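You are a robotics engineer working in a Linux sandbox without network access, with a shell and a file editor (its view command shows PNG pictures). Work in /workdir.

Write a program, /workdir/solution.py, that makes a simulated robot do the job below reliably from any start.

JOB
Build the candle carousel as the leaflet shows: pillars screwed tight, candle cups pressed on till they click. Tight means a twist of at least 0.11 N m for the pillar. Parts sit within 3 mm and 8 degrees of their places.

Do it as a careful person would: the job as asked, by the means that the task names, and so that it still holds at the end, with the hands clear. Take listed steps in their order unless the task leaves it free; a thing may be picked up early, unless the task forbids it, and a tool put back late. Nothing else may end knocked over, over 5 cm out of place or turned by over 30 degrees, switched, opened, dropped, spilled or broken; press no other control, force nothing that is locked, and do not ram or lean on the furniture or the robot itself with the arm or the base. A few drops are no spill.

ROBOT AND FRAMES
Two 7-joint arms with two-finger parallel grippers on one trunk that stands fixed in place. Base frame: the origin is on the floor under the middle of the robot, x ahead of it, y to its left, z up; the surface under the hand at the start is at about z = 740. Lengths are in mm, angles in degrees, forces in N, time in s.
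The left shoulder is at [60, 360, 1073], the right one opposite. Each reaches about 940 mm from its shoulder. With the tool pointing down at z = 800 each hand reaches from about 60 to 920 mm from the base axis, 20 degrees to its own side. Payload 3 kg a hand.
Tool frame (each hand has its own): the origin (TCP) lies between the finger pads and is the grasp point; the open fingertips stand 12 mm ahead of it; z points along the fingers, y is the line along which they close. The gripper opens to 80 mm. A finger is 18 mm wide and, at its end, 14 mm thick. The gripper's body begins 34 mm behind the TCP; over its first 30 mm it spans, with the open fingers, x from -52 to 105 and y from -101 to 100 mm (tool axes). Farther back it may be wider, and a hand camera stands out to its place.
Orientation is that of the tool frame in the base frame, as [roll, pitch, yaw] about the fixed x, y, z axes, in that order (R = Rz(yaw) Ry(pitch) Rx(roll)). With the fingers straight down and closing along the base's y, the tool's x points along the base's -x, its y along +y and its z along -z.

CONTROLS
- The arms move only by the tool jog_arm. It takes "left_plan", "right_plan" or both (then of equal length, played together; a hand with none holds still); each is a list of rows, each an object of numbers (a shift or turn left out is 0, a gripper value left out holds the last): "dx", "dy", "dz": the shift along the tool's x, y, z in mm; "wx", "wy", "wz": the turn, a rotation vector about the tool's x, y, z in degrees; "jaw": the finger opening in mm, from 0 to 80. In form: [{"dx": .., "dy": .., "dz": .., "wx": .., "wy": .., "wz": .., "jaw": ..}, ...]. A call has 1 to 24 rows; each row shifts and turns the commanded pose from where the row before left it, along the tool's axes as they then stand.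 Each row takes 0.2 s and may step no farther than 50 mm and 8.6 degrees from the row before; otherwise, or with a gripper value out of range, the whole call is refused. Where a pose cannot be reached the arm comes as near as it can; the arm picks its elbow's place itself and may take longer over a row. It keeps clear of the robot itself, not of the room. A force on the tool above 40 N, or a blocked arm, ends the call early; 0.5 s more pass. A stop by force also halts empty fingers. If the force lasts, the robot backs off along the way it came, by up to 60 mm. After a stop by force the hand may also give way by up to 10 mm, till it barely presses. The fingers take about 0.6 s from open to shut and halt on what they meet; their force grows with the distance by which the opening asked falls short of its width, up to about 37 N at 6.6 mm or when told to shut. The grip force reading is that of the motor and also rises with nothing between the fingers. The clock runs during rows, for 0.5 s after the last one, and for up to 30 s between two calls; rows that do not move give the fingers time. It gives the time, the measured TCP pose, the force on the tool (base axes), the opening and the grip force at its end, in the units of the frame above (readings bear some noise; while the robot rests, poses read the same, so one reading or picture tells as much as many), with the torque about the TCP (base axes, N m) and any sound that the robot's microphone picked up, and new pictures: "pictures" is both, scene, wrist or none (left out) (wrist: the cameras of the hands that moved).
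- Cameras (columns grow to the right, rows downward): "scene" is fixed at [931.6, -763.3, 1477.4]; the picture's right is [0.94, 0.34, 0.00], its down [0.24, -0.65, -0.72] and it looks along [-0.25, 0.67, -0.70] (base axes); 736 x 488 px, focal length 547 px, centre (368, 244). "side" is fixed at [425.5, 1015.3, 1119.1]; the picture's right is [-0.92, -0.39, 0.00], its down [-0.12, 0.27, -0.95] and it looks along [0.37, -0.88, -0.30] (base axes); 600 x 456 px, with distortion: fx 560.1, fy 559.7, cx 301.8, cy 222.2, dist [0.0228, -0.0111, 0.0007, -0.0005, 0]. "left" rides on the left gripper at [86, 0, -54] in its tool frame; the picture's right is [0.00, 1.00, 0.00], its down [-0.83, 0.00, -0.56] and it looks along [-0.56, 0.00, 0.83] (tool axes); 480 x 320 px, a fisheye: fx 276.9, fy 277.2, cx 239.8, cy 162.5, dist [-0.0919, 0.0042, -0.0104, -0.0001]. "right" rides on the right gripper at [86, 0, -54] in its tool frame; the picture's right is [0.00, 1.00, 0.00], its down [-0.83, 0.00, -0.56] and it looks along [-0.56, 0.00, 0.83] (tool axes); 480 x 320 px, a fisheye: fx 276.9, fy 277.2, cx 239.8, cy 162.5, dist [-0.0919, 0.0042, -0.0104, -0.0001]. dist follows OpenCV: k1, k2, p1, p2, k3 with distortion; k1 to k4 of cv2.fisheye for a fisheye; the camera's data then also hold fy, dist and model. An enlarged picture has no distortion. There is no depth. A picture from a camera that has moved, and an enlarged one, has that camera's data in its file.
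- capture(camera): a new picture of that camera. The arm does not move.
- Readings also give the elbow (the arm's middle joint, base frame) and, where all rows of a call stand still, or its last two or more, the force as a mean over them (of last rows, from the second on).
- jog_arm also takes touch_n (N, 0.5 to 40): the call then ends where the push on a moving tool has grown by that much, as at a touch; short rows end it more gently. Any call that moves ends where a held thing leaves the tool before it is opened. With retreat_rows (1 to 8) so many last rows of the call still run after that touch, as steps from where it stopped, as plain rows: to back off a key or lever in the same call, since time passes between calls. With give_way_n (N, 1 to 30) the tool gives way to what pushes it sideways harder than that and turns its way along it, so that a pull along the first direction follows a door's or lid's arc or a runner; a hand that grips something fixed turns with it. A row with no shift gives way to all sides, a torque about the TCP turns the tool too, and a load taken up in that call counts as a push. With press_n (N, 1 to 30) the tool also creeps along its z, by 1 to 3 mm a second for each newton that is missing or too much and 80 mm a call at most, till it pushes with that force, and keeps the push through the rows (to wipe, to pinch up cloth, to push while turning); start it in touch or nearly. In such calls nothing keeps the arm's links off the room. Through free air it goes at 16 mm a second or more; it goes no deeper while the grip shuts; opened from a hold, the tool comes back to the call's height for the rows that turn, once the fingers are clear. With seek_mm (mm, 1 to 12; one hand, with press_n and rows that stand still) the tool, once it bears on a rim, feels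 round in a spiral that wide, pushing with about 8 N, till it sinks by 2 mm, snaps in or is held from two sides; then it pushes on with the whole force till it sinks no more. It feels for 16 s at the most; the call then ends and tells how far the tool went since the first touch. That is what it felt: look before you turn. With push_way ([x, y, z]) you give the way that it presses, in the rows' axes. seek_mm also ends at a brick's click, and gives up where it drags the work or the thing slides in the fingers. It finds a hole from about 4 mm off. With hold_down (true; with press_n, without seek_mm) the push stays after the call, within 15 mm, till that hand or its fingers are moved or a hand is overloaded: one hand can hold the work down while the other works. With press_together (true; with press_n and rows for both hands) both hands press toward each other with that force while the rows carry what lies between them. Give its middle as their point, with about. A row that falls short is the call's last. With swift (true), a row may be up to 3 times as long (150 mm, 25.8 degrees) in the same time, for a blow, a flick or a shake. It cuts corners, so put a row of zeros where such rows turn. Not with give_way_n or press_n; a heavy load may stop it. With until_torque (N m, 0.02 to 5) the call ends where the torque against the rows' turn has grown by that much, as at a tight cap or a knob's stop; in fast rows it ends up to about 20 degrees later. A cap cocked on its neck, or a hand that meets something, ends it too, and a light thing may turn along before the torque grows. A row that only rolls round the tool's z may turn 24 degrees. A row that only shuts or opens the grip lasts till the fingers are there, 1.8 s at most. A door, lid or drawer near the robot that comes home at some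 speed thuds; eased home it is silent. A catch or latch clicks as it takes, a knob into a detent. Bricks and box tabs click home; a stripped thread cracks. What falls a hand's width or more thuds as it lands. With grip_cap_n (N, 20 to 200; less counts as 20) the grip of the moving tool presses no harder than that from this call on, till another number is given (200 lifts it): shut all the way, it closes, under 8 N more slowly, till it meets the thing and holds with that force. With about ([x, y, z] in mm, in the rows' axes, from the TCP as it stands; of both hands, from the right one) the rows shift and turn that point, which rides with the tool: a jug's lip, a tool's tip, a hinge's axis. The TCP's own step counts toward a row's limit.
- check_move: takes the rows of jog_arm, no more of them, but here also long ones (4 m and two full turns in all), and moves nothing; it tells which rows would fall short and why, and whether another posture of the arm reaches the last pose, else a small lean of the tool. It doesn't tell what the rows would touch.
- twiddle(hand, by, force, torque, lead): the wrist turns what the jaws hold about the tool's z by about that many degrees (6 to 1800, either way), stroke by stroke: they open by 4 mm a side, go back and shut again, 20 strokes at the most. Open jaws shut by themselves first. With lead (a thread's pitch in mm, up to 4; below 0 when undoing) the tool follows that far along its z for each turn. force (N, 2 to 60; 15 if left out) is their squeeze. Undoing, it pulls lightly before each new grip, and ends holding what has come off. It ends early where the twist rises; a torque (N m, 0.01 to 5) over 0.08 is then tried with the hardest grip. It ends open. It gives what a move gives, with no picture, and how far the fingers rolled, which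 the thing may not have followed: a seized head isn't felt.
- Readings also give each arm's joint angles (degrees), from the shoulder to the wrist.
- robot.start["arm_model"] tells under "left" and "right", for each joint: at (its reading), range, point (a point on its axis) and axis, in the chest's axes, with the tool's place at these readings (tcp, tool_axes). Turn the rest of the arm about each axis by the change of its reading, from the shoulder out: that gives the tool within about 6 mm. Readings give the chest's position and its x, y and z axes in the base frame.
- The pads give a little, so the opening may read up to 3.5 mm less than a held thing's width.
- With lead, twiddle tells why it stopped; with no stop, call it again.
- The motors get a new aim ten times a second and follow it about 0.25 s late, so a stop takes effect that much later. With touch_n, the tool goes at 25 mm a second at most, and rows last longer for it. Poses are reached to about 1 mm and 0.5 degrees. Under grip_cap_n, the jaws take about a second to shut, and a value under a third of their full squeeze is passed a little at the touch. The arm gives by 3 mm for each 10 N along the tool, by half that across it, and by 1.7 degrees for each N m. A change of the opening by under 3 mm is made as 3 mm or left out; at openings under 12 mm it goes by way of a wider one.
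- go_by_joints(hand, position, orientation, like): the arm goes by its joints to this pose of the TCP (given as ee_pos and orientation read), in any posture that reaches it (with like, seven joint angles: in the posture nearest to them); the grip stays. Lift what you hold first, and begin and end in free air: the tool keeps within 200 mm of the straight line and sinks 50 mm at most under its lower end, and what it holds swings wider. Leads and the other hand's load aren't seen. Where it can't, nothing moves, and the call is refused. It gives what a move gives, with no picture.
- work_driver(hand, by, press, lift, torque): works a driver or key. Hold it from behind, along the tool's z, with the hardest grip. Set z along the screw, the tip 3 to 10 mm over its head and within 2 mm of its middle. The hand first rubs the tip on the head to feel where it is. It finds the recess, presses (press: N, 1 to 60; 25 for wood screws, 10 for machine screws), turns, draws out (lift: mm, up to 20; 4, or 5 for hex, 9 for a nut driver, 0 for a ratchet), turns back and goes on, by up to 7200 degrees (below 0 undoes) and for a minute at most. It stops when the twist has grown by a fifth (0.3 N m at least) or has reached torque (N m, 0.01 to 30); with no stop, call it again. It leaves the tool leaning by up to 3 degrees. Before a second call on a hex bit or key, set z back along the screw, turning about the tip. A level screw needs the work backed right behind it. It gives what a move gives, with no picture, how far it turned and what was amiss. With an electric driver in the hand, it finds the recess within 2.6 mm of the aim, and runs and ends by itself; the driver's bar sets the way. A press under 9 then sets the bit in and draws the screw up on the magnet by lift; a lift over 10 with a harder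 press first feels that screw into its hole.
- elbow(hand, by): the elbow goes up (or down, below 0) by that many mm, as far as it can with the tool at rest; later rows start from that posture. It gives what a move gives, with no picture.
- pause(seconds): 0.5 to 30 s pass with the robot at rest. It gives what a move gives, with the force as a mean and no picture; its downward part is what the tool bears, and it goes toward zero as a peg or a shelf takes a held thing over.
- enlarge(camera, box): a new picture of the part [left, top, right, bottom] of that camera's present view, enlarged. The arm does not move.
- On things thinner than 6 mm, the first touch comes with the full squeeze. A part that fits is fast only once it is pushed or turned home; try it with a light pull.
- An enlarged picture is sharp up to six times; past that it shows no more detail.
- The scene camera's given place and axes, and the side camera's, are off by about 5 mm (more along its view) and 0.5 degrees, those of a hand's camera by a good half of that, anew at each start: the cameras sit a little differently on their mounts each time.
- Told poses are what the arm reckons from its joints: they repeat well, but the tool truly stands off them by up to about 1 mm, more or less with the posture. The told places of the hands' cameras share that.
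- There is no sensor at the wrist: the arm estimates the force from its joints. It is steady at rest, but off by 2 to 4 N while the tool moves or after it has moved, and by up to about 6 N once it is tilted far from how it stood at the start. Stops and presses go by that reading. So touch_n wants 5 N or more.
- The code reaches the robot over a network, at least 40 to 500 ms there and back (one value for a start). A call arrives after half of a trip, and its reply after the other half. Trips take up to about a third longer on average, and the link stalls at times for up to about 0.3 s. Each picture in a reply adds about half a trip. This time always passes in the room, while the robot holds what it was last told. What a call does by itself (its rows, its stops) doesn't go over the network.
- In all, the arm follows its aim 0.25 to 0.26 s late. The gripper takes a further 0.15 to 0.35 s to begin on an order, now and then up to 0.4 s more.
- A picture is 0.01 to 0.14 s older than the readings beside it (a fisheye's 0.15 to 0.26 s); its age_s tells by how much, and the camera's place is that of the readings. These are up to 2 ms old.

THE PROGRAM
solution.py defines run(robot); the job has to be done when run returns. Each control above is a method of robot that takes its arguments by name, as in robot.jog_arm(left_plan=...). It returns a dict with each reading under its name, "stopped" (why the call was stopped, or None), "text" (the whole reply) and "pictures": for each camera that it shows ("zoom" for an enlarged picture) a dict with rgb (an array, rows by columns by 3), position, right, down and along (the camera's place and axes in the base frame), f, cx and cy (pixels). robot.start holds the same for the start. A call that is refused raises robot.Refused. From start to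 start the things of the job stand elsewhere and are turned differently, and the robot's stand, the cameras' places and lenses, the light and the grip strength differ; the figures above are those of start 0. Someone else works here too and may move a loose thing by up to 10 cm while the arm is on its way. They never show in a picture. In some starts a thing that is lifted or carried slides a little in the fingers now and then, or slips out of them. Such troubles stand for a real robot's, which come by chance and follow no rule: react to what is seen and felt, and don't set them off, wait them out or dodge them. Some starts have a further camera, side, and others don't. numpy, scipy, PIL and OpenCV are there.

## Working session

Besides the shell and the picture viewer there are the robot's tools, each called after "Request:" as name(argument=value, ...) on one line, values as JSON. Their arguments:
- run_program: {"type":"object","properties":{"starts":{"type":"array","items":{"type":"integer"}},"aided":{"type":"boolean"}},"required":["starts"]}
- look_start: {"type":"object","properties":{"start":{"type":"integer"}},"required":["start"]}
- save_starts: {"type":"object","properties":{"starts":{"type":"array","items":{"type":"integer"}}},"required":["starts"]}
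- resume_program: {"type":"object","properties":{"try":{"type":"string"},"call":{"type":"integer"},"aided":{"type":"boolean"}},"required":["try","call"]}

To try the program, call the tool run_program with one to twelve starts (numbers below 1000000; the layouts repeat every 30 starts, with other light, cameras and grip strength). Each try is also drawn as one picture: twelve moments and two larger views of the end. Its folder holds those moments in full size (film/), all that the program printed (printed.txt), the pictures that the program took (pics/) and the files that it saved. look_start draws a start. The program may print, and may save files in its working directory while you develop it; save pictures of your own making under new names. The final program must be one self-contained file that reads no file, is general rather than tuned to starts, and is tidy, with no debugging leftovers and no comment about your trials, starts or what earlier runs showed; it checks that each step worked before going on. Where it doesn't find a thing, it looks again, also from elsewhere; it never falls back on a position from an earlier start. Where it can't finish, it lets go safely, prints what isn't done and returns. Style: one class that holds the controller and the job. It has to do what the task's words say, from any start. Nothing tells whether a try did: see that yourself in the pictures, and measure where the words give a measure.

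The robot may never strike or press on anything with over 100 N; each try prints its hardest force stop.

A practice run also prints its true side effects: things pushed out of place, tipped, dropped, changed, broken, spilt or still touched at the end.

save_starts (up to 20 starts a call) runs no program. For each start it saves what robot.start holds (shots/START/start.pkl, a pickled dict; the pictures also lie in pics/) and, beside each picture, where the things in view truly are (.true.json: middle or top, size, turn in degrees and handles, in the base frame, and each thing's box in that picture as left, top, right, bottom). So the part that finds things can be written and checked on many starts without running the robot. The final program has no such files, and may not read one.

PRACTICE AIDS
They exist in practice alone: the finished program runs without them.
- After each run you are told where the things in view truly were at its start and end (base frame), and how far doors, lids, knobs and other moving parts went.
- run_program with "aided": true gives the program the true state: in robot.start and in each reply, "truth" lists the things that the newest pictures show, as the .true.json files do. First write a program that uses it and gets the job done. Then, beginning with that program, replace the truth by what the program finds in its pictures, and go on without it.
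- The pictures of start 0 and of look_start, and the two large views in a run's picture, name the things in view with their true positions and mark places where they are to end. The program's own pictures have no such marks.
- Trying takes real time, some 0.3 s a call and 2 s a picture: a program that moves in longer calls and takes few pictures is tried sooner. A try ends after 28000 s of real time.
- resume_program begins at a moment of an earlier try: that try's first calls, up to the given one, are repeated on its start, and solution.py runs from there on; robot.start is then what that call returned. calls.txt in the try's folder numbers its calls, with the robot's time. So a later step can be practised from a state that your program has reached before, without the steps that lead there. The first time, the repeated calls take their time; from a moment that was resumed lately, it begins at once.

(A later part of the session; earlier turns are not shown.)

```bash
cd /workdir; sed -n '/===== base/,$p' runs/014_start60/printed.txt | cut -c1-230 | grep -v '^ *$'; echo; sed -n '/===== pillar/,$p' runs/014_start77/printed.txt | cut -c1-200 | grep -v '^ *$' | head -75
```

```text
#21 t32 ===== base cpu 26
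#21 t32 PICK base right score 19.4 az -109 tilt 0 (673.4 -17.1 740.0 | -4.3 l0.0)
#27 t71   fit base  W q0.35 (672.1 -16.0 740.0 | -4.9 l0.0) d [-1.3  1.   0. ] err -0.9 -0.0 yaw -0.9
#30 t77   fit base held Z q0.35 (671.3 -16.1 740.0 | -5.1 l0.0) d [-0.8 -0.1  0. ] 
#30 t77   opening 7.7 joints [30.6, 49.9, -1.5, 87.8, 1.4, 42.3, -41.8]
   #33 right {'touch_n': 6} [660.2, -29.2, 778.6] F [-0.1, 1.3, -3.3] Mz 0.02 w 7.7 row 9 (right hand): the force on the tool changed by as much as was asked; the commanded pose now l []
#33 t83   touch 0.3 off [-0.5  0.1] az -95 joints [27.6, 47.2, 1.5, 92.8, -2.1, 40.1, -55.2]
#36 t88   fit base  W q0.32 (660.0 -29.3 740.0 | 9.7 l0.2) d [ 0.4  0.6 -0. ] err -1.0 -0.3 yaw 0.7
#36 t88 ===== pillar cpu 30
#36 t88 PICK pillar right score 19.4 az -139 tilt 0 (775.8 -372.4 748.0 | -93.7 l0.0)
#39 t95   fit pillar  W q0.50 (775.6 -372.4 748.0 | -93.7 l0.0) d [-0.2 -0.   0. ] err -0.4 -0.4
#42 t101   fit pillar held Z q0.46 (775.8 -371.7 748.0 | -93.7 l0.0) d [ 0.2  0.7 -0. ] 
#42 t101   opening 18.2 joints [6.3, 43.4, -9.2, 85.3, 8.6, 52.0, -47.0]
#45 t109   fit base  W q0.48 (659.9 -29.7 740.0 | 9.6 l0.2) d [-0.1 -0.4  0. ] err -1.1 -0.7 yaw 0.6
#45 t109   fit pillar held W q0.40 (729.7 -17.6 806.1 | -65.1 l0.1) d [-0.5 -0.3 -0. ] 
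#47 t112   fit base  Z q0.55 (659.9 -28.9 740.0 | 9.8 l0.2) d [ 0.   0.7 -0. ] err -1.1 0.1 yaw 0.8
#47 t112   fit pillar held Z q0.48 (729.6 -17.8 792.9 | -65.1 l0.0) d [ 0.1 -0.5 -0. ] 
   #50 right {'touch_n': 6} [730.7, -15.0, 882.8] F [-2.3, 1.1, 4.0] Mz 0.13 w 18.2 row 6 (right hand): the force on the tool changed by as much as was asked; the commanded pose now l []
#50 t118   touch 3.2 off [0.1 1. ] az -110 joints [27.0, 49.5, 0.2, 71.3, 0.4, 59.2, -42.8]
   #54 right {'press_n': 8} [730.1, -15.8, 883.8] F [-2.8, -0.3, 6.6] Mz 0.11 w 18.2  []
   #55 right {'press_n': 8, 'until_torque': 0.2} [730.7, -16.4, 883.0] F [2.7, 2.5, 8.5] Mz 0.04 w 18.2  []
lution.py", line 1191, in run
    try: main(c)
         ~~~~^^^
  File "solution.py", line 1199, in main
    while c.empty_seats(): c.mount(*c.empty_seats()[0])
                           ~~~~~~~^^^^^^^^^^^^^^^^^^^^^
  File "solution.py", line 1185, in mount
    def mount(s,kind,*a): s.snapshot(kind); return super().mount(kind,*a)
                                                   ~~~~~~~~~~~~~^^^^^^^^^
  File "solution.py", line 1091, in mount
    self.screw(item, holder.pose @ seat)
    ~~~~~~~~~~^^^^^^^^^^^^^^^^^^^^^^^^^^
  File "solution.py", line 1063, in screw
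    self.glide(hand, [*path[1:-1], shift(z=path[-1, 2, 3] - start[2, 3]) @ start])
    ~~~~~~~~~~^^^^^^^^^^^^^^^^^^^^^^^^^^^^^^^^^^^^^^^^^^^^^^^^^^^^^^^^^^^^^^^^^^^^
  File "solution.py", line 667, in glide
    raise RuntimeError(f'the {hand} hand does not reach its goal')
RuntimeError: the right hand does not reach its goal
#59 t143 ===== end cpu 34

#36 t96 ===== pillar cpu 30
#36 t96 PICK pillar right score 19.4 az -136 tilt 0 (788.8 -353.1 748.0 | -90.8 l0.0)
#43 t116   fit pillar  W q0.49 (788.6 -352.3 748.0 | -90.8 l0.0) d [-0.2  0.8  0. ] err -0.4 -0.3
#46 t123   fit pillar held Z q0.28 (788.2 -350.7 748.0 | -90.8 l0.0) d [-0.4  1.5  0. ] 
#46 t123   opening 18.3 joints [-2.8, 45.3, 4.6, 81.1, -4.1, 53.9, -41.5]
#49 t131   fit base  W q0.44 (673.5 -18.5 740.0 | 7.7 l0.1) d [-2.   0.1 -0. ] err -0.5 -0.5 yaw -25.3
#49 t131   fit pillar held W q0.38 (743.6 -9.9 807.6 | -67.5 l0.4) d [-1.3 -1.7 -0. ] 
#51 t134   fit base  Z q0.37 (673.5 -18.6 740.0 | 7.7 l0.1) d [-0.  -0.1 -0. ] err -0.5 -0.6 yaw -25.3
#51 t134   fit pillar held Z q0.50 (743.6 -7.5 794.4 | -67.5 l0.4) d [ 0.7  0.3 -0. ] 
   #54 right {'touch_n': 6} [744.1, -7.1, 881.9] F [0.0, 2.5, -0.9] Mz -0.08 w 18.3 row 8 (right hand): the force on the tool changed by as much as was asked; the commanded pose now l []
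#54 t142   touch 1.0 off [-0.3  2.1] az -112 joints [19.8, 54.2, 11.9, 64.1, -10.4, 62.7, -36.0]
   #58 right {'press_n': 8} [743.6, -6.7, 882.1] F [-0.5, 0.3, 8.3] Mz -0.05 w 18.3  []
   #59 right {'press_n': 8, 'until_torque': 0.2} [744.3, -7.0, 881.8] F [0.0, 0.5, -0.4] Mz 0.02 w 18.3 row 23 (right hand): the torque grew by the amount asked; the commanded pose is now the measured
   #64 right {'press_n': 8} [744.6, -6.7, 880.6] F [-2.4, -2.1, 8.1] Mz -0.04 w 18.6  []
   #65 right {'press_n': 8, 'until_torque': 0.2} [745.2, -7.3, 880.5] F [0.2, -0.9, -1.4] Mz -0.03 w 18.6 row 8 (right hand): the torque grew by the amount asked; the commanded pose is now the measure
   #69 right {'press_n': 8} [744.3, -6.5, 881.1] F [-2.0, 2.1, 8.0] Mz 0.01 w 18.6  []
   #70 right {'press_n': 8, 'until_torque': 0.2} [745.6, -6.5, 880.8] F [0.6, -1.9, 8.1] Mz -0.03 w 18.6  []
   #76 right {'press_n': 8} [743.6, -6.3, 881.0] F [0.1, -1.2, 8.3] Mz -0.1 w 18.6  []
   #77 right {'press_n': 8, 'until_torque': 0.2} [744.1, -6.6, 880.6] F [-0.9, -0.3, -1.6] Mz 0.11 w 18.3 row 11 (right hand): the torque grew by the amount asked; the commanded pose is now the measur
   #81 right {'press_n': 8} [744.1, -7.5, 879.9] F [-1.0, -0.8, 7.9] Mz -0.02 w 18.8  []
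   #82 right {'press_n': 8, 'until_torque': 0.2} [746.7, -8.5, 880.0] F [-1.9, -0.6, 1.0] Mz -0.11 w 18.8 row 19 (right hand): the torque grew by the amount asked; the commanded pose is now the measur
   #87 right {'press_n': 8} [744.2, -6.2, 879.3] F [-1.7, -0.8, 8.9] Mz -0.03 w 18.6  []
   #88 right {'press_n': 8, 'until_torque': 0.2} [744.2, -6.1, 879.0] F [0.0, -0.1, 8.9] Mz -0.03 w 18.6  []
   #94 right {'press_n': 8} [743.8, -6.0, 878.7] F [0.2, 1.5, 8.8] Mz -0.04 w 18.8  []
   #95 right {'press_n': 8, 'until_torque': 0.2} [745.4, -6.3, 878.5] F [-0.3, -1.2, 7.6] Mz -0.1 w 18.8  []
   #101 right {'press_n': 8} [743.6, -7.5, 878.0] F [-2.0, -0.5, 8.6] Mz -0.15 w 18.8  []
   #102 right {'press_n': 8, 'until_torque': 0.2} [744.7, -6.3, 878.1] F [0.7, -0.2, 1.4] Mz -0.16 w 18.8 row 3 (right hand): the torque grew by the amount asked; the commanded pose is now the measure
   #106 right {'press_n': 8} [744.5, -7.0, 879.0] F [0.1, -2.1, 9.6] Mz -0.13 w 18.6  []
   #107 right {'press_n': 8, 'until_torque': 0.2} [744.7, -6.3, 879.0] F [0.9, 0.9, -2.2] Mz 0.09 w 18.6 row 3 (right hand): the torque grew by the amount asked; the commanded pose is now the measured
#110 t288 ===== pillar cpu 36
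#110 t288 PICK pillar right score 19.4 az -136 tilt 0 (788.1 -403.1 748.0 | -90.8 l0.0)
#114 t299   fit pillar  W q0.45 (788.5 -402.4 748.0 | -90.8 l0.0) d [0.4 0.7 0. ] err -0.5 -0.4
#117 t305   fit pillar held Z q0.28 (788.6 -401.3 748.0 | -90.8 l0.0) d [0.1 1.2 0. ] 
#117 t305   opening 18.3 joints [-6.3, 45.5, 3.8, 80.8, -3.0, 53.8, -45.9]
#120 t313   fit base  W q0.48 (673.7 -18.6 740.0 | 7.8 l0.1) d [0.2 0.1 0. ] err -0.3 -0.6 yaw -25.2
#120 t313   fit pillar held W q0.28 (602.7 -28.8 806.1 | -52.4 l0.2) d [ 0.  -0.2 -0. ] 
#122 t317   fit base  Z q0.63 (673.5 -18.5 740.0 | 7.7 l0.1) d [-0.2  0.1 -0. ] err -0.5 -0.5 yaw -25.3
#122 t317   fit pillar held Z q0.30 (603.5 -28.3 793.1 | -52.4 l0.2) d [ 0.4 -0.3 -0. ] 
   #125 right {'touch_n': 6} [603.5, -29.0, 880.2] F [1.8, 1.3, 0.6] Mz -0.11 w 18.3 row 9 (right hand): the force on the tool changed by as much as was asked; the commanded pose now l []
#125 t324   touch 0.3 off [0.4 0.3] az -98 joints [15.1, 30.1, 17.3, 107.7, -11.9, 44.0, -43.6]
   #129 right {'press_n': 8} [603.4, -27.4, 880.8] F [-1.4, -1.9, 10.0] Mz 0.04 w 18.3  []
   #130 right {'press_n': 8, 'until_torque': 0.2} [603.9, -27.4, 880.4] F [-0.1, 2.4, 8.2] Mz 0.03 w 18.3  []
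   #136 right {'press_n': 8} [604.2, -26.5, 880.0] F [-2.7, -0.7, 10.7] Mz -0.06 w 18.6  []
   #137 right {'press_n': 8, 'until_torque': 0.2} [604.0, -26.3, 880.1] F [1.0, 0.3, -1.1] Mz -0.13 w 18.6 row 8 (right hand): the torque grew by the amount asked; the commanded pose is now the measur
   #141 right {'press_n': 8} [604.2, -27.2, 880.0] F [-2.0, 1.2, 11.6] Mz -0.08 w 18.3  []
   #142 right {'press_n': 8, 'until_torque': 0.2} [604.9, -27.5, 880.0] F [-0.7, 2.7, -2.3] Mz -0.02 w 18.3 row 23 (right hand): the torque grew by the amount asked; the commanded pose is now the meas
   #147 right {'press_n': 8} [605.1, -27.3, 880.1] F [-0.5, 0.3, 9.6] Mz 0.06 w 18.6  []
   #148 right {'press_n': 8, 'until_torque': 0.2} [605.1, -27.4, 880.0] F [1.8, 0.0, 9.1] Mz -0.07 w 18.3  []
   #154 right {'press_n': 8} [603.9, -27.0, 878.2] F [-1.2, 0.6, 9.3] Mz -0.1 w 18.8  []
   #155 right {'press_n': 8, 'until_torque': 0.2} [604.4, -26.6, 878.2] F [0.6, -0.6, -0.8] Mz 0.09 w 18.6 row 9 (right hand): the torque grew by the amount asked; the commanded pose is now the measur
   #159 right {'press_n': 8} [604.4, -27.6, 879.2] F [-2.2, 0.3, 9.8] Mz 0.07 w 19.1  []
   #160 right {'press_n': 8, 'until_torque': 0.2} [605.1, -27.4, 879.1] F [-1.2, -1.3, 7.7] Mz -0.11 w 19.1  []
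   #166 right {'press_n': 8} [604.2, -26.9, 878.4] F [-1.2, -1.6, 11.1] Mz -0.03 w 18.6  []
   #167 right {'press_n': 8, 'until_torque': 0.2} [605.0, -27.4, 878.1] F [0.1, -0.7, 7.0] Mz -0.08 w 18.6  []
   #173 right {'press_n': 8} [604.1, -27.1, 878.2] F [-0.8, 0.1, 10.6] Mz -0.06 w 18.8  []
   #174 right {'press_n': 8, 'until_torque': 0.2} [604.5, -27.3, 877.8] F [-0.7, 0.8, 5.9] Mz 0.02 w 18.8  []
   #180 right {'press_n': 8} [603.5, -26.7, 878.4] F [-0.2, -1.2, 10.0] Mz -0.05 w 18.8  []
   #181 right {'press_n': 8, 'until_torque': 0.2} [603.3, -26.6, 878.2] F [0.1, 0.7, 5.2] Mz -0.15 w 18.8  []
Traceback (most recent call last):
  File "solution.py", line 1191, in run
    try: main(c)
         ~~~~^^^
  File "solution.py", line 1199, in main
    while c.empty_seats(): c.mount(*c.empty_seats()[0])
                           ~~~~~~~^^^^^^^^^^^^^^^^^^^^^
  File "solution.py", line 1185, in mount
    def mount(s,kind,*a): s.snapshot(kind); return super().mount(kind,*a)
                                                   ~~~~~~~~~~~~~^^^^^^^^^
  File "solution.py", line 1091, in mount
    self.screw(item, holder.pose @ seat)
    ~~~~~~~~~~^^^^^^^^^^^^^^^^^^^^^^^^^^
  File "solution.py", line 1078, in screw
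    raise RuntimeError('a pillar does not come tight')
RuntimeError: a pillar does not come tight
#184 t488 ===== end cpu 39
```

```bash
cd /workdir; ls; wc -l src/*; cat src/0_head.py
```

```text
cal.pkl
dev.py
e1.py
f0.txt
f1.txt
fake.py
lay.py
m_full.py
m_survey.py
mk.py
mont.py
pics
prof.out
rect.py
runs
shots
solution.py
src
start0
t1.py
t2.py
t3.py
t4.py
t4p.py
t5.py
t6.py
t7.py
xlib.py
  217 src/0_head.py
  312 src/1_vision.py
   96 src/2_motion.py
  177 src/3_move.py
  335 src/4_job.py
   57 src/9_dev.py
 1194 total
"""Builds the candle carousel in the order of its leaflet.

Lengths are in mm, angles in degrees, poses are 4 x 4 matrices in the base frame.
Every part is a set of convex solids with its origin under the middle of its foot.
The same solids serve to find a part by its colours, to measure it by its edges
and to keep the hands clear of it.
"""
from functools import lru_cache
from itertools import count, product
from types import SimpleNamespace

import cv2
import numpy as np
from scipy.ndimage import maximum_filter1d
from scipy.spatial import ConvexHull
from scipy.spatial.transform import Rotation


def shift(x=0.0, y=0.0, z=0.0):
    pose = np.eye(4)
    pose[:3, 3] = x, y, z
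    return pose


def turn(x=0.0, y=0.0, z=0.0):
    pose = np.eye(4)
    pose[:3, :3] = Rotation.from_rotvec([x, y, z], degrees=True).as_matrix()
    return pose


def polar(radius, angle, z=0.0):
    return shift(radius * np.cos(np.radians(angle)), radius * np.sin(np.radians(angle)), z)


def pointing(azimuth, tilt=0.0):
    """A hand whose camera is on the side of the azimuth, with its fingers tilted toward that side."""
    return turn(z=azimuth) @ turn(y=-tilt) @ turn(x=180)


def carry(pose, points):
    return np.asarray(points) @ pose[:3, :3].T + pose[:3, 3]


def heading(pose):
    return np.degrees(np.arctan2(pose[1, 0], pose[0, 0]))


def lean(pose):
    return np.degrees(np.arccos(np.clip(pose[2, 2], -1, 1)))


def wrap(angle, period=360):
    return (angle + period / 2) % period - period / 2


def lathe(*profile, at=np.eye(4)):
    """Corners of a round solid from (radius, height) pairs."""
    angles = np.linspace(0, 2 * np.pi, 64 if profile[0][0] > 30 else 24, endpoint=False)
    grow = 1 + (np.pi / len(angles)) ** 2 / 6
    return carry(at, [(grow * r * np.cos(a), grow * r * np.sin(a), z) for r, z in profile for a in angles])


def mouth(radius, z, at=np.eye(4)):
    """The rim of a hole, as a thin disc."""
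    return lathe((radius, z - 0.3), (radius, z), at=at)


def prism(half_width, *side):
    """Corners of a solid from its (x, z) side view."""
    return np.array([(x, y, z) for x, z in side for y in (-half_width, half_width)], float)


def box(xs, ys, zs):
    return np.array(list(product(xs, ys, zs)), float)


STUDS = [polar(71, a, 20) for a in (0, 180)]
PEGS = [polar(90, a, 20) for a in (45, 135, 315, 225)]
RINGS = {'tree': polar(34, 150, 7), 'house': polar(34, 30, 7), 'dog': polar(34, 270, 7)}
HOLDERS = [shift(x, 0, 8) for x in (-112, -70, -28, 14)]
SPIKES = [shift(x, 0, 8) for x in (62, 112)]
FOOT = ('pale', lathe((11, 0), (11, 8)))
BLADE = carry(shift(z=15) @ turn(x=31), [(x, s * y, z) for x, y in ((14, 4.5), (78, 17), (85, 9))
                                         for s in (-1, 1) for z in (-1, 1)])
SOLIDS = {
    'base': [('brown', lathe((110, 0), (110, 17), (107, 20))), ('brass', lathe((12, 20), (12, 24))),
             ('steel', lathe((4, 24), (4, 40), (2, 43)))]
            + [('steel', lathe((3, 0), (3, 12), at=p)) for p in STUDS]
            + [('brass', lathe((3, 0), (3, 6.5), (2, 8), at=p)) for p in PEGS],
    'pillar': [('pale', lathe((11, 0), (11, 15), (7.5, 20))),
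               ('pale', lathe((7.5, 20), (9.5, 30), (9.5, 105), (7, 113))),
               ('pale', lathe((7, 113), (11, 119), (11, 125))), ('pale', lathe((4, 125), (4, 140), (2, 143)))],
    'platter': [('white', lathe((50, 0), (50, 7))), ('pale', lathe((9, 7), (9, 31), (4, 38))),
                ('brass', lathe((4, 38), (4, 170)))]
               + [('white', s) for p in RINGS.values() for s in (lathe((15, 0), (15, 6), at=p), mouth(11.7, 6, p))],
    'tree': [FOOT, ('green', lathe((12, 11), (7, 23.5))), ('green', lathe((11, 23.5), (6, 36))),
             ('green', lathe((9, 36), (0.7, 52)))],
    'house': [FOOT, ('red', prism(9, (-10, 8), (10, 8), (10, 31), (0, 41.3), (-10, 31))),
              ('white', prism(10.6, (-12.8, 30), (-11.5, 28.7), (0, 41), (0, 43))),
              ('white', prism(10.6, (12.8, 30), (11.5, 28.7), (0, 41), (0, 43))),
              ('black', prism(0.3, (-5, 8), (5, 8), (5, 20), (2.5, 24), (-2.5, 24), (-5, 20)) - (0, 9, 0))],
    'dog': [FOOT, ('brown', prism(7, (-10, 8), (9, 8), (8, 33.5), (-1.5, 33.5), (-11, 16))),
            ('brown', prism(7, (-2, 34), (9, 33.5), (15, 37), (15, 41.5), (8.4, 47), (-2, 47))),
            ('red', box((-2, 9), (-7.4, 7.4), (30.5, 33.5))), ('black', box((-1.7, 4), (-8.2, 8.2), (34.4, 46.2)))],
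    'cup': [('brass', lathe((11, 0), (11, 7))), ('brass', lathe((11, 7), (15, 9), (15, 11))),
            ('brass', lathe((10.5, 11), (10.5, 28))), ('brass', mouth(8, 28))],
    'candle': [('red', lathe((6.5, 0), (6.5, 63), (2, 69))), ('white', lathe((0.6, 69), (0.6, 76)))],
    'beam': [('brown', box((-85, 85), (-11, 11), (0, 12))), ('brown', mouth(5.25, 12))]
            + [('brown', mouth(4.75, 12, shift(x))) for x in (-71, 71)],
    'fan': [('pale', lathe((15, 0), (15, 25), (8, 29))), ('red', lathe((8, 29), (8, 47), (5, 50)))]
           + [('pale', carry(turn(z=a), BLADE)) for a in range(0, 360, 45)],
    'rack': [('pale', box((-134, 134), (-24, 24), (0, 8)))]
            + [('pale', s) for p in HOLDERS for s in (lathe((12, 0), (12, 18), at=p), mouth(7.5, 18, p))],
    'leaflet': [('white', prism(212, (0, 0), (148, 260), (149, 259), (1, 0))), ('white', box((2, 190), (-212, 212), (0, 1)))],
    'pad': [('black', np.r_[box((-8.8, 8.8), (0, 9.5), (-5.5, 9.7)), box((-6, 6), (0, 9.5), (12,))])],
    'finger': [('steel', box((-8.8, 8.8), (9.8, 14), (-5.5, 12))),
               ('steel', np.r_[box((-8.5, 8.5), (7.6, 14), (-5.6,)), box((-11, 11), (14, 26), (-23, -36))])],
    'palm': [('white', np.r_[box((-21, 21), (-100, 100), (-34,)), box((-32, 32), (-100, 100), (-100, -75))])],
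    'wrist': [('black', box((-52, -30), (-15, 15), (-85, -43))),
              ('black', carry(shift(93, 0, -66) @ turn(y=-34), box((-14, 14), (-14, 14), (-14, 14)))),
              ('black', prism(10, (28, -101), (28, -84), (82, -63), (88, -82))),
              ('white', lathe((46, -195), (46, -100))), ('black', box((-30, 30), (-104, 104), (-145, -85)))],
}
# Each colour is a stretch in (log red/green, log blue/green, log brightness) against the table's, and its scatter.
COLOURS = {
    'table': ((0, 0, 0.15), (0, -0.03, -0.7), (0.06, 0.08, 0.3)),
    'white': ((0.23, 0.15, 0.8), (0.23, 0.12, 0.1), (0.06, 0.07, 0.3)),
    'pale': ((0.32, -0.03, 0.5), (0.45, -0.35, -0.2), (0.05, 0.08, 0.3)),
    'brown': ((0.45, 0.05, 0.05), (0.8, -0.55, -1.0), (0.08, 0.1, 0.4)),
    'brass': ((0.35, -0.6, 0), (0.75, -2.2, -1.5), (0.15, 0.18, 0.8)),
    'green': ((-0.3, -0.35, -0.6), (-0.62, -0.58, -0.9), (0.1, 0.15, 0.6)),
    'red': ((1.05, -0.1, -0.4), (1.7, -0.1, -1.0), (0.13, 0.25, 0.6)),
}
OTHER, HIDDEN = len(COLOURS), len(COLOURS) + 1
KINDS = ('leaflet', 'base', 'platter', 'fan', 'rack', 'beam', 'cup', 'cup', 'cup', 'cup', 'tree', 'house', 'dog')
# The turns at which a part is looked for, and the turn after which its outline repeats.
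TURNS = dict(leaflet=range(-42, 43, 6), fan=range(0, 45, 5), rack=range(0, 360, 5), beam=range(0, 180, 6),
             house=(0, 60, 120), dog=range(0, 360, 60))
PERIODS = dict(base=180, platter=120, fan=45, house=360, dog=360)
# The ways to hold each part: (height, azimuth, tilt, offset toward the azimuth). The rough ones only serve to set
# it down somewhere handier. SAME_AFTER gives the turn that makes no difference to a part that isn't round.
SQUARE = [(25, a, t, 0) for t in (0, -15, -30, -36, 15, 30) for a in range(0, 360, 90)]
GRASPS = {
    'base': [(39, 0, t, 0) for t in (0, -10, -20, -30)],
    'pillar': [(121, 0, t, 0) for t in (0, -10, -20)],
    'platter': [(158, 0, t, 0) for t in (0, -10, -20)],
    'tree': [(24, 0, t, 0) for t in (0, -15, -30, -36)],
    'house': SQUARE,
    'dog': SQUARE,
    'cup': [(26, 0, t, 0) for t in (0, -10, -20, -30, 15, 30)],
    'candle': [(54, 0, t, 0) for t in (0, -10, -20, -30, 15, 30)],
    'beam': [(14.5, 0, 0, x) for x in (-36, 36)],
    'fan': [(44, 0, t, 0) for t in (0, -10, -20)],
}
STRETCHED = [(29, 0, 20, -2), (30, 0, 33, -4), (31, 0, 43, -6)]
ASKEW = [(h, a, t, x) for h, _, t, x in [(26, 0, 0, 0), *STRETCHED] for a in range(0, 360, 15)]
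ROUGH = dict(tree=STRETCHED, cup=STRETCHED, house=ASKEW, dog=ASKEW, fan=[(45, 0, -32, 2), (45, 0, 33, -2), (46, 0, 43, -4)],
             candle=[(58, 0, -42, 2)], pillar=[(121, 0, -35, 0)], platter=[(158, 0, -35, 0)],
             beam=[(15.5, 0, t, 0) for t in (0, 20, 35)])
SAME_AFTER = dict(beam=180, house=360, dog=360)
ROUND = ('pillar', 'candle', 'cup', 'tree')
DEPTHS = dict(pillar=12, platter=19, tree=6, house=6, dog=6, cup=8, candle=18, beam=49, fan=20)
WIDTHS = dict(base=8, pillar=22, platter=8, tree=24, house=28, dog=26, cup=24, candle=13, beam=22, fan=16)
HANDS = dict(left=1, right=-1)
MARGINS = (1.5, 3, 4.5, 7.5, 12)
CELL, CORNER, EXTENT = 1.5, np.array([390.0, -825.0]), (1100, 580)


@lru_cache(None)
def shape(kind):
    """Faces and edges of a part's solids, points along the edges, and coloured points within."""
    planes, firsts, edges, sides, dots, inner = [], [], [], [], [], []
    hulls = [ConvexHull(corners) for _, corners in SOLIDS[kind]]
    random = np.random.default_rng(0)
    for (colour, corners), hull in zip(SOLIDS[kind], hulls):
        first_edge = len(edges)
        firsts.append(sum(map(len, planes)))
        planes.append(np.unique(hull.equations.round(4), axis=0))
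        for face, others in enumerate(hull.neighbors):
            for k, other in enumerate(others):
                if other > face and hull.equations[face, :3] @ hull.equations[other, :3] < 0.9999:
                    edges.append(corners[np.delete(hull.simplices[face], k)])
                    sides.append(hull.equations[[face, other]])
        dots.append(np.concatenate([np.linspace(a, b, 2 + int(np.linalg.norm(b - a) / 4)) for a, b in edges[first_edge:]]))
        if colour in COLOURS:
            number = int(150 * hull.area / sum(h.area for h in hulls))
            mixed = random.beta(0.5, 0.5, (number, 1))
            points = mixed * random.choice(dots[-1], number) + (1 - mixed) * random.choice(dots[-1], number)
            inner += [(colour, p) for p in 0.85 * points + 0.15 * corners.mean(0)]
    corners, sides = np.concatenate([c for _, c in SOLIDS[kind]]), np.array(sides)
    middle = (corners.min(0) + corners.max(0)) / 2
    if kind in ('house', 'dog', 'tree', 'cup'):
        inner += [('table', p) for p in lathe((28, 0), (32, 0))]
    return SimpleNamespace(planes=np.concatenate(planes), firsts=firsts, edges=np.array(edges), sides=sides,
                           sharp=(sides[:, 0, :3] * sides[:, 1, :3]).sum(1) < 0.88, corners=corners,
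                           dots=dots, inner=inner,
                           middle=middle, radius=np.linalg.norm(corners - middle, axis=1).max())


@lru_cache(None)
def skin(kind):
    """Points about 5 mm apart all over a part's surface."""
    points = list(shape(kind).dots)
    for _, corners in SOLIDS[kind]:
        planes = ConvexHull(corners).equations
        grid = box(*(np.arange(low, high, 5) for low, high in zip(corners.min(0), corners.max(0))))
        gaps = grid @ planes[:, :3].T + planes[:, 3]
        points.append((grid - planes[gaps.argmax(1), :3] * gaps.max(1)[:, None])[abs(gaps.max(1) + 2.5) < 2.6])
    points = np.concatenate(points)
    return points[np.unique((points / 4).round(), axis=0, return_index=True)[1]]


def new_part(kind, pose, holder=None, serials=count()):
    """A thing in the room. Its holder is the part that it stands in or on, if that isn't the table."""
    return SimpleNamespace(serial=next(serials), kind=kind, pose=pose, holder=holder)
```

```bash
cd /workdir; cat src/1_vision.py
```

```text
class Carousel:
    """The controller and the job. A step that goes wrong raises RuntimeError, and is tried again after a new look."""

    def __init__(self, robot):
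        self.robot, self.reading = robot, dict(robot.start)
        self.arms, self.chest = robot.start['arm_model'], shift(*robot.start['chest position'])
        self.lenses = {hand: robot.start['pictures'][hand] for hand in HANDS}
        self.aims = {hand: self.tool(hand) for hand in HANDS}
        self.mounts = {hand: np.linalg.inv(self.tool(hand)) @ self.camera_pose(self.lenses[hand]) for hand in HANDS}
        self.corrections = {hand: np.eye(4) for hand in HANDS}
        self.greens = {}
        self.table, self.inland = 740, None
        self.held, self.grasp, self.active = None, None, None
        self.parts = [new_part(kind, shift(x=-1000)) for kind in KINDS]
        rack = self.the('rack')
        self.parts += [new_part(kind, rack.pose @ slot, rack)
                       for kind, slots in (('pillar', SPIKES), ('candle', HOLDERS)) for slot in slots]

    def the(self, kind):
        return next(item for item in self.parts if item.kind == kind)

    def stack(self, item):
        """The part and all that stands on it."""
        return [item] + [upper for other in self.parts if other.holder is item for upper in self.stack(other)]

    def besides(self, *items):
        return [item for item in self.parts if item not in items]

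    def put_at(self, item, pose):
        change = pose @ np.linalg.inv(item.pose)
        for other in self.stack(item):
            other.pose = change @ other.pose

    # ------------------------------------------------------------------ measuring by edges

    @staticmethod
    def fisheye(picture, rays):
        """Where rays, given in the camera's axes, meet a fisheye picture."""
        off_axis = np.linalg.norm(rays[..., :2], axis=-1, keepdims=True) + 1e-9
        angle = np.minimum(np.arctan2(off_axis, rays[..., 2:]), 1.25)
        bent = angle * np.polyval([*picture['dist'][::-1], 1], angle ** 2)
        return (picture['cx'], picture['cy']) + rays[..., :2] * bent / off_axis * (picture['f'], picture['fy'])

    @staticmethod
    def camera_pose(picture):
        pose = shift(*picture['position'])
        pose[:3, :3] = Rotation.from_matrix(np.column_stack([picture[k] for k in ('right', 'down', 'along')])).as_matrix()
        return pose

    def make_view(self, picture, correction=np.eye(4), screens=()):
        """A picture without distortion, with its camera's pose and the parts of the hand that stand in it."""
        rgb, focal = np.asarray(picture['rgb'], np.float32), picture['f']
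        centre = np.array([picture['cx'], picture['cy']]) - 0.5
        if picture.get('model') == 'fisheye':
            focal, centre = 330, np.array([450.0, 280.0])
            rays = np.dstack([*np.meshgrid(np.arange(900) - centre[0], np.arange(560) - centre[1]),
                              np.full((560, 900), focal)])
            rgb = self.sample(rgb, self.fisheye(picture, rays) - 0.5)
        smooth = cv2.GaussianBlur(rgb, (0, 0), 0.9)
        light = cv2.GaussianBlur(rgb.mean(2), (0, 0), 6)[..., None] + 25
        gx = cv2.Sobel(smooth, cv2.CV_32F, 1, 0, scale=1 / 8) / light
        gy = cv2.Sobel(smooth, cv2.CV_32F, 0, 1, scale=1 / 8) / light
        tensor = np.dstack([(gx * gx - gy * gy).sum(2), 2 * (gx * gy).sum(2)])
        return SimpleNamespace(
            camera=self.camera_pose(picture) @ correction, focal=focal, centre=centre, screens=list(screens),
            rgb=rgb, slopes=(gx, gy), grain=tensor / (np.linalg.norm(tensor, axis=2, keepdims=True) + 0.05 ** 2))

    @staticmethod
    def project(view, points):
        local = (points - view.camera[:3, 3]) @ view.camera[:3, :3]
        return view.centre + view.focal * local[..., :2] / np.maximum(local[..., 2:], 1)

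    @staticmethod
    def in_frame(view, pixels, margin=3):
        return ((pixels > margin) & (pixels < np.array(view.rgb.shape[1::-1]) - 1 - margin)).all(-1)

    @staticmethod
    def sample(image, pixels):
        pixels = np.asarray(pixels, np.float32)
        return cv2.remap(image, pixels[..., 0], pixels[..., 1], cv2.INTER_LINEAR)

    @staticmethod
    def in_sight(view, points, screens):
        """Which points the camera sees past the given parts."""
        seen = np.ones(len(points), bool)
        eye = view.camera[:3, 3]
        rays = points - eye
        for screen in screens:
            form, inverse = shape(screen.kind), np.linalg.inv(screen.pose)
            middle = carry(screen.pose, form.middle) - eye
            nearest = rays * np.clip(rays @ middle / (rays * rays).sum(1), 0, 1)[:, None]
            near = np.flatnonzero(seen & (np.linalg.norm(nearest - middle, axis=1) < form.radius))
            if len(near):
                start = (form.planes[:, :3] @ carry(inverse, eye) + form.planes[:, 3] + 0.12).astype(np.float32)
                end = (carry(inverse, points[near]) @ form.planes[:, :3].T + form.planes[:, 3] + 0.12).astype(np.float32)
                cut = start / np.where(np.abs(start - end) < 1e-6, 1e-6, start - end)
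                enter = np.where(start > 0, np.where(end > 0, 2, cut), 0)
                leave = np.where((start <= 0) & (end > 0), cut, 1)
                seen[near] = (np.maximum.reduceat(enter, form.firsts, 1)
                              >= np.minimum.reduceat(leave, form.firsts, 1)).all(1)
        return seen

    def outline(self, view, parts, screens):
        """Points a few pixels apart on the parts' visible edges, with the edges' normals in the picture."""
        edges = []
        for item in parts:
            form = shape(item.kind)
            eye = carry(np.linalg.inv(item.pose), view.camera[:3, 3])
            facing = (form.sides[..., :3] @ eye + form.sides[..., 3] > 0).sum(1)
            edges.append(carry(item.pose, form.edges[(facing == 1) | (facing == 2) & form.sharp]))
        edges = np.concatenate(edges)
        ends = self.project(view, edges)
        along = ends[:, 1] - ends[:, 0]
        lengths = np.minimum(np.linalg.norm(along, axis=1), 1500) + 1e-6
        reach = np.cumsum(lengths)
        marks = np.arange(1, reach[-1], np.clip(reach[-1] / 500, 2, 5))
        k = np.searchsorted(reach, marks)
        points = edges[k, 1] + (edges[k, 0] - edges[k, 1]) * ((reach[k] - marks) / lengths[k])[:, None]
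        normals = along[k, ::-1] * (1, -1) / (np.linalg.norm(along[k], axis=1, keepdims=True) + 1e-9)
        keep = np.flatnonzero(self.in_frame(view, self.project(view, points)))
        keep = keep[self.in_sight(view, points[keep], [*parts, *screens, *view.screens])]
        return points[keep], normals[keep]

    def traces(self, views, parts, screens, frame, spread):
        """For each view the outline's pixels and normals, and how the pixels follow each freedom."""
        result = []
        for view in views:
            points, normals = self.outline(view, parts, screens)
            if len(points) > 8:
                pixels = self.project(view, points)
                nudged = [carry(self.displacement(frame, step), points) for step in np.diag(spread) * 0.01]
                follow = np.stack([(self.project(view, p) - pixels) * 100 for p in nudged], -1)
                result.append((view, pixels, normals, follow))
        return result

    @staticmethod
    def displacement(frame, step):
        return frame @ shift(*step[:3]) @ turn(*step[3:]) @ np.linalg.inv(frame)

    def search_edges(self, traces, tries):
        """The step, in units of the spread, that lays the outlines best on the pictures' edges."""
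        random = np.random.default_rng(0)
        sweep = max(np.sqrt((follow ** 2).sum((1, 2)).mean()) for *_, follow in traces)
        best, width = np.zeros((1, 6)), 1.0
        while True:
            steps = best[random.integers(len(best), size=tries)] + random.uniform(-width, width, (tries, 6))
            steps[:len(best)] = best
            scores = np.zeros(tries)
            for view, pixels, normals, follow in traces:
                few = slice(None, None, 1 + len(pixels) // 300)
                grain = cv2.GaussianBlur(view.grain, (0, 0), max(0.8, sweep * width / 14))
                found = self.sample(grain, pixels[few] + np.einsum('nij,sj->sni', follow[few], steps, optimize=True))
                doubled = np.column_stack([normals[:, 0] ** 2 - normals[:, 1] ** 2, 2 * normals.prod(1)])
                scores += found.reshape(tries, -1) @ doubled[few].ravel().astype(np.float32) * few.step
            best = steps[np.argsort(-scores)[:12]]
            if sweep * width < 12:
                return best[0]
            width, tries = width / 3, max(tries // 2, 200)

    def nearest_edges(self, view, pixels, normals, width):
        """How far along its normal each pixel lies from an edge of the picture, and how clear that edge is."""
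        offsets = np.arange(-3 * width - 1, 3 * width + 1.1, 0.5)
        line = pixels[:, None] + offsets[:, None] * normals[:, None]
        gx, gy = (self.sample(slope, line) for slope in view.slopes)
        nx, ny = normals.T[..., None, None]
        across, along = (np.linalg.norm(g, axis=2) for g in (gx * nx + gy * ny, gx * ny - gy * nx))
        before, here, after = across[:, :-2], across[:, 1:-1], across[:, 2:]
        clear = np.maximum(here - 1.5 * along[:, 1:-1], 0) * ((here >= before) & (here > after))
        clear = clear ** 2 / (clear ** 2 + 0.03 ** 2)
        k = (np.arange(len(pixels)), np.argmax(clear * np.exp(-0.5 * (offsets[1:-1] / width / 1.5) ** 2), 1))
        peak = 0.25 * (after[k] - before[k]) / np.maximum(2 * here[k] - before[k] - after[k], 1e-6)
        return offsets[1:-1][k[1]] + np.clip(peak, -0.5, 0.5), clear[k]

    def fit(self, parts, views, spread, screens=(), frame=None, tries=1500):
        """Moves the parts as one till their outline lies on the pictures' edges.

        The spread gives the shifts and turns, in the frame's axes, by which they may be off.
        Returns the share of the outline that found an edge.
        """
        frame = parts[0].pose if frame is None else frame
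        spread, origins = np.array(spread, float), [item.pose for item in parts]
        step, support = np.zeros(6), 0.0
        for widths in ((), (3, 2.5, 2), (1.5, 1.2, 1.2)):
            traces = self.traces(views, parts, screens, frame, spread)
            if not traces:
                return 0.0
            change = self.search_edges(traces, tries) if tries and not widths else np.zeros(6)
            for width in widths:
                matrix, vector, found = 4 * np.eye(6), -4 * (step + change), []
                for view, pixels, normals, follow in traces:
                    gaps, clear = self.nearest_edges(view, pixels + follow @ change, normals, width)
                    found.append(clear / (1 + (gaps / width) ** 2) ** 2)
                    rows = np.einsum('ni,nij->nj', normals, follow)
                    matrix += 0.3 * (rows.T * found[-1]) @ rows
                    vector += 0.3 * (rows.T * found[-1]) @ gaps
                change += np.linalg.solve(matrix, vector)
                support = np.concatenate(found).mean()
            step += change * (spread > 0)
            for item, origin in zip(parts, origins):
                item.pose = self.displacement(frame, step * spread) @ origin
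        return support

    @staticmethod
    def hand_parts(tool, opening):
        """The two pads, the two fingers and the palm."""
        sides = [tool @ turn(z=a) @ shift(y=opening / 2) for a in (0, 180)]
        return [new_part(kind, side) for kind in ('pad', 'finger') for side in sides] + [new_part('palm', tool)]

    # ------------------------------------------------------------------ finding by colours

    @staticmethod
    def table_colour(view):
        red, green, blue = np.moveaxis(view.rgb, 2, 0)
        return np.median(view.rgb[(green > 1.04 * red) & (green > 1.08 * blue)], 0)

    def silhouette(self, view, parts, grow=0):
        """The pixels that the parts cover."""
        mask = np.zeros(view.rgb.shape[:2], np.uint8)
        for item in parts:
            for dots in shape(item.kind).dots:
                points = carry(item.pose, dots)
                points = points[(points - view.camera[:3, 3]) @ view.camera[:3, 2] > 10]
                if len(points):
                    cv2.fillConvexPoly(mask, cv2.convexHull(self.project(view, points).round().astype(np.int32)), 1)
        return cv2.dilate(mask, np.ones((2 * grow + 1,) * 2, np.uint8)) > 0

    def label(self, view, green):
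        """Gives each pixel of the view its colour's number."""
        logs = np.log(cv2.GaussianBlur(view.rgb, (0, 0), 0.7) + 4) - np.log(green + 4)
        tint = np.dstack([logs[..., 0] - logs[..., 1], logs[..., 2] - logs[..., 1], logs.mean(2)])
        gaps = []
        for first, last, scatter in COLOURS.values():
            offset, stretch = (tint - first) / scatter, np.subtract(last, first) / scatter
            along = np.clip(offset @ stretch / (stretch @ stretch), 0, 1)
            gaps.append(np.linalg.norm(offset - along[..., None] * stretch, axis=2))
        view.labels = np.argmin([*gaps, np.full_like(gaps[0], 3.2)], 0).astype(np.uint8)
        view.labels[self.silhouette(view, view.screens, 3) | (view.rgb.max(2) < 4)] = HIDDEN
        return view

    @staticmethod
    def merits(kind, colour):
        """What a pixel of each colour counts where this colour of the part is expected."""
        names = list(COLOURS)
        merit = np.full(HIDDEN + 1, -0.3, np.float32)
        merit[[names.index(c) for c, _ in SOLIDS[kind] if c in names]] = 0.4
        merit[[0, names.index(colour), HIDDEN]] = -1, 1, 0
        return np.float32([0.1] + [-1] * OTHER + [0]) if colour == 'table' else merit

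    def likeness(self, item, views, screens):
        """How well the pictures bear the part's colours where it is thought to be: -1 to 1, and 0 if unseen."""
        colours, points = zip(*shape(item.kind).inner)
        points = carry(item.pose, points)
        merits = np.array([self.merits(item.kind, colour) for colour in colours])
        total, number = 0.0, 0.25 * len(points)
        for view in views:
            pixels = self.project(view, points)
            seen = self.in_frame(view, pixels) & self.in_sight(view, points, screens) & (np.array(colours) != 'table')
            found = view.labels[tuple(pixels[seen].round().astype(int).T[::-1])]
            total += merits[seen][np.arange(len(found)), found].sum()
            number += (found != HIDDEN).sum()
        return total / number

    @staticmethod
    def plan_view(view, labels, z):
        """A view's labels laid on the plane at height z, on every second cell of the table's map."""
        cells = np.array([[0, 2 * CELL, CORNER[0]], [2 * CELL, 0, CORNER[1]], [0, 0, z]])
        cells[:, 2] -= view.camera[:3, 3]
        lens = np.array([[view.focal, 0, view.centre[0]], [0, view.focal, view.centre[1]], [0, 0, 1]])
        return cv2.warpPerspective(labels, lens @ view.camera[:3, :3].T @ cells, (EXTENT[0] // 2, EXTENT[1] // 2),
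                                   flags=cv2.WARP_INVERSE_MAP | cv2.INTER_NEAREST, borderValue=HIDDEN)

    def find_table(self, views):
        """Maps how far each spot lies within the table's edge, and hides what the views show beyond it."""
        green = np.any([self.plan_view(view, view.labels, self.table) == 0 for view in views], 0)
        green = cv2.morphologyEx(np.uint8(green), cv2.MORPH_OPEN, np.ones((9, 9), np.uint8))
        top = np.zeros_like(green)
        cv2.fillConvexPoly(top, cv2.convexHull(cv2.findNonZero(green)), 1)
        self.inland = cv2.distanceTransform(top, cv2.DIST_L2, 5) * 2 * CELL
        cells = np.argwhere(self.inland > 8)
        points = np.c_[CORNER + 2 * CELL * cells, np.full(len(cells), self.table)]
        for view in views:
            mask = np.zeros_like(view.labels)
            cv2.fillConvexPoly(mask, cv2.convexHull(self.project(view, points).astype(np.int32)), 1)
            view.labels[mask == 0] = HIDDEN

    def search(self, stack, poses, views, known):
        """Slides a stack in each of these poses over the free table; returns how well and where its colours fit best."""
        marks = [(item.kind, colour, carry(np.linalg.inv(stack[0].pose) @ item.pose, point))
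                 for item in stack for colour, point in shape(item.kind).inner][::1 + len(stack) // 2]
        labels = [np.where(self.silhouette(view, known, 2), HIDDEN, view.labels) for view in views]

        @lru_cache(None)
        def evidence(kind, colour, level):
            merit = np.resize(np.int16(self.merits(kind, colour) * 10), 256)
            table = np.dstack([merit, np.int16(merit != 0) * 10])
            layers = sum(cv2.LUT(cv2.merge([self.plan_view(view, seen, level)] * 2), table)
                         for view, seen in zip(views, labels))
            return np.pad(layers, ((100, 100), (100, 100), (0, 0)))

        best, (rows, columns) = (-1, None), self.inland.shape
        for pose in poses:
            sums = np.zeros((rows, columns, 2), np.int16)
            for kind, colour, point in marks:
                x, y, z = carry(pose, point)
                i, j = 100 + round(x / 2 / CELL), 100 + round(y / 2 / CELL)
                sums += evidence(kind, colour, 4 * round(z / 4))[i:i + rows, j:j + columns]
            scores = sums[..., 0] / (sums[..., 1] + np.float32(6 * len(marks))) * (self.inland > 14)
            scores = cv2.GaussianBlur(scores, (0, 0), 0.8)
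            if scores.max() > best[0]:
                spot = CORNER + 2 * CELL * np.array(np.unravel_index(scores.argmax(), scores.shape))
                best = scores.max(), shift(*spot) @ pose
        return best
```

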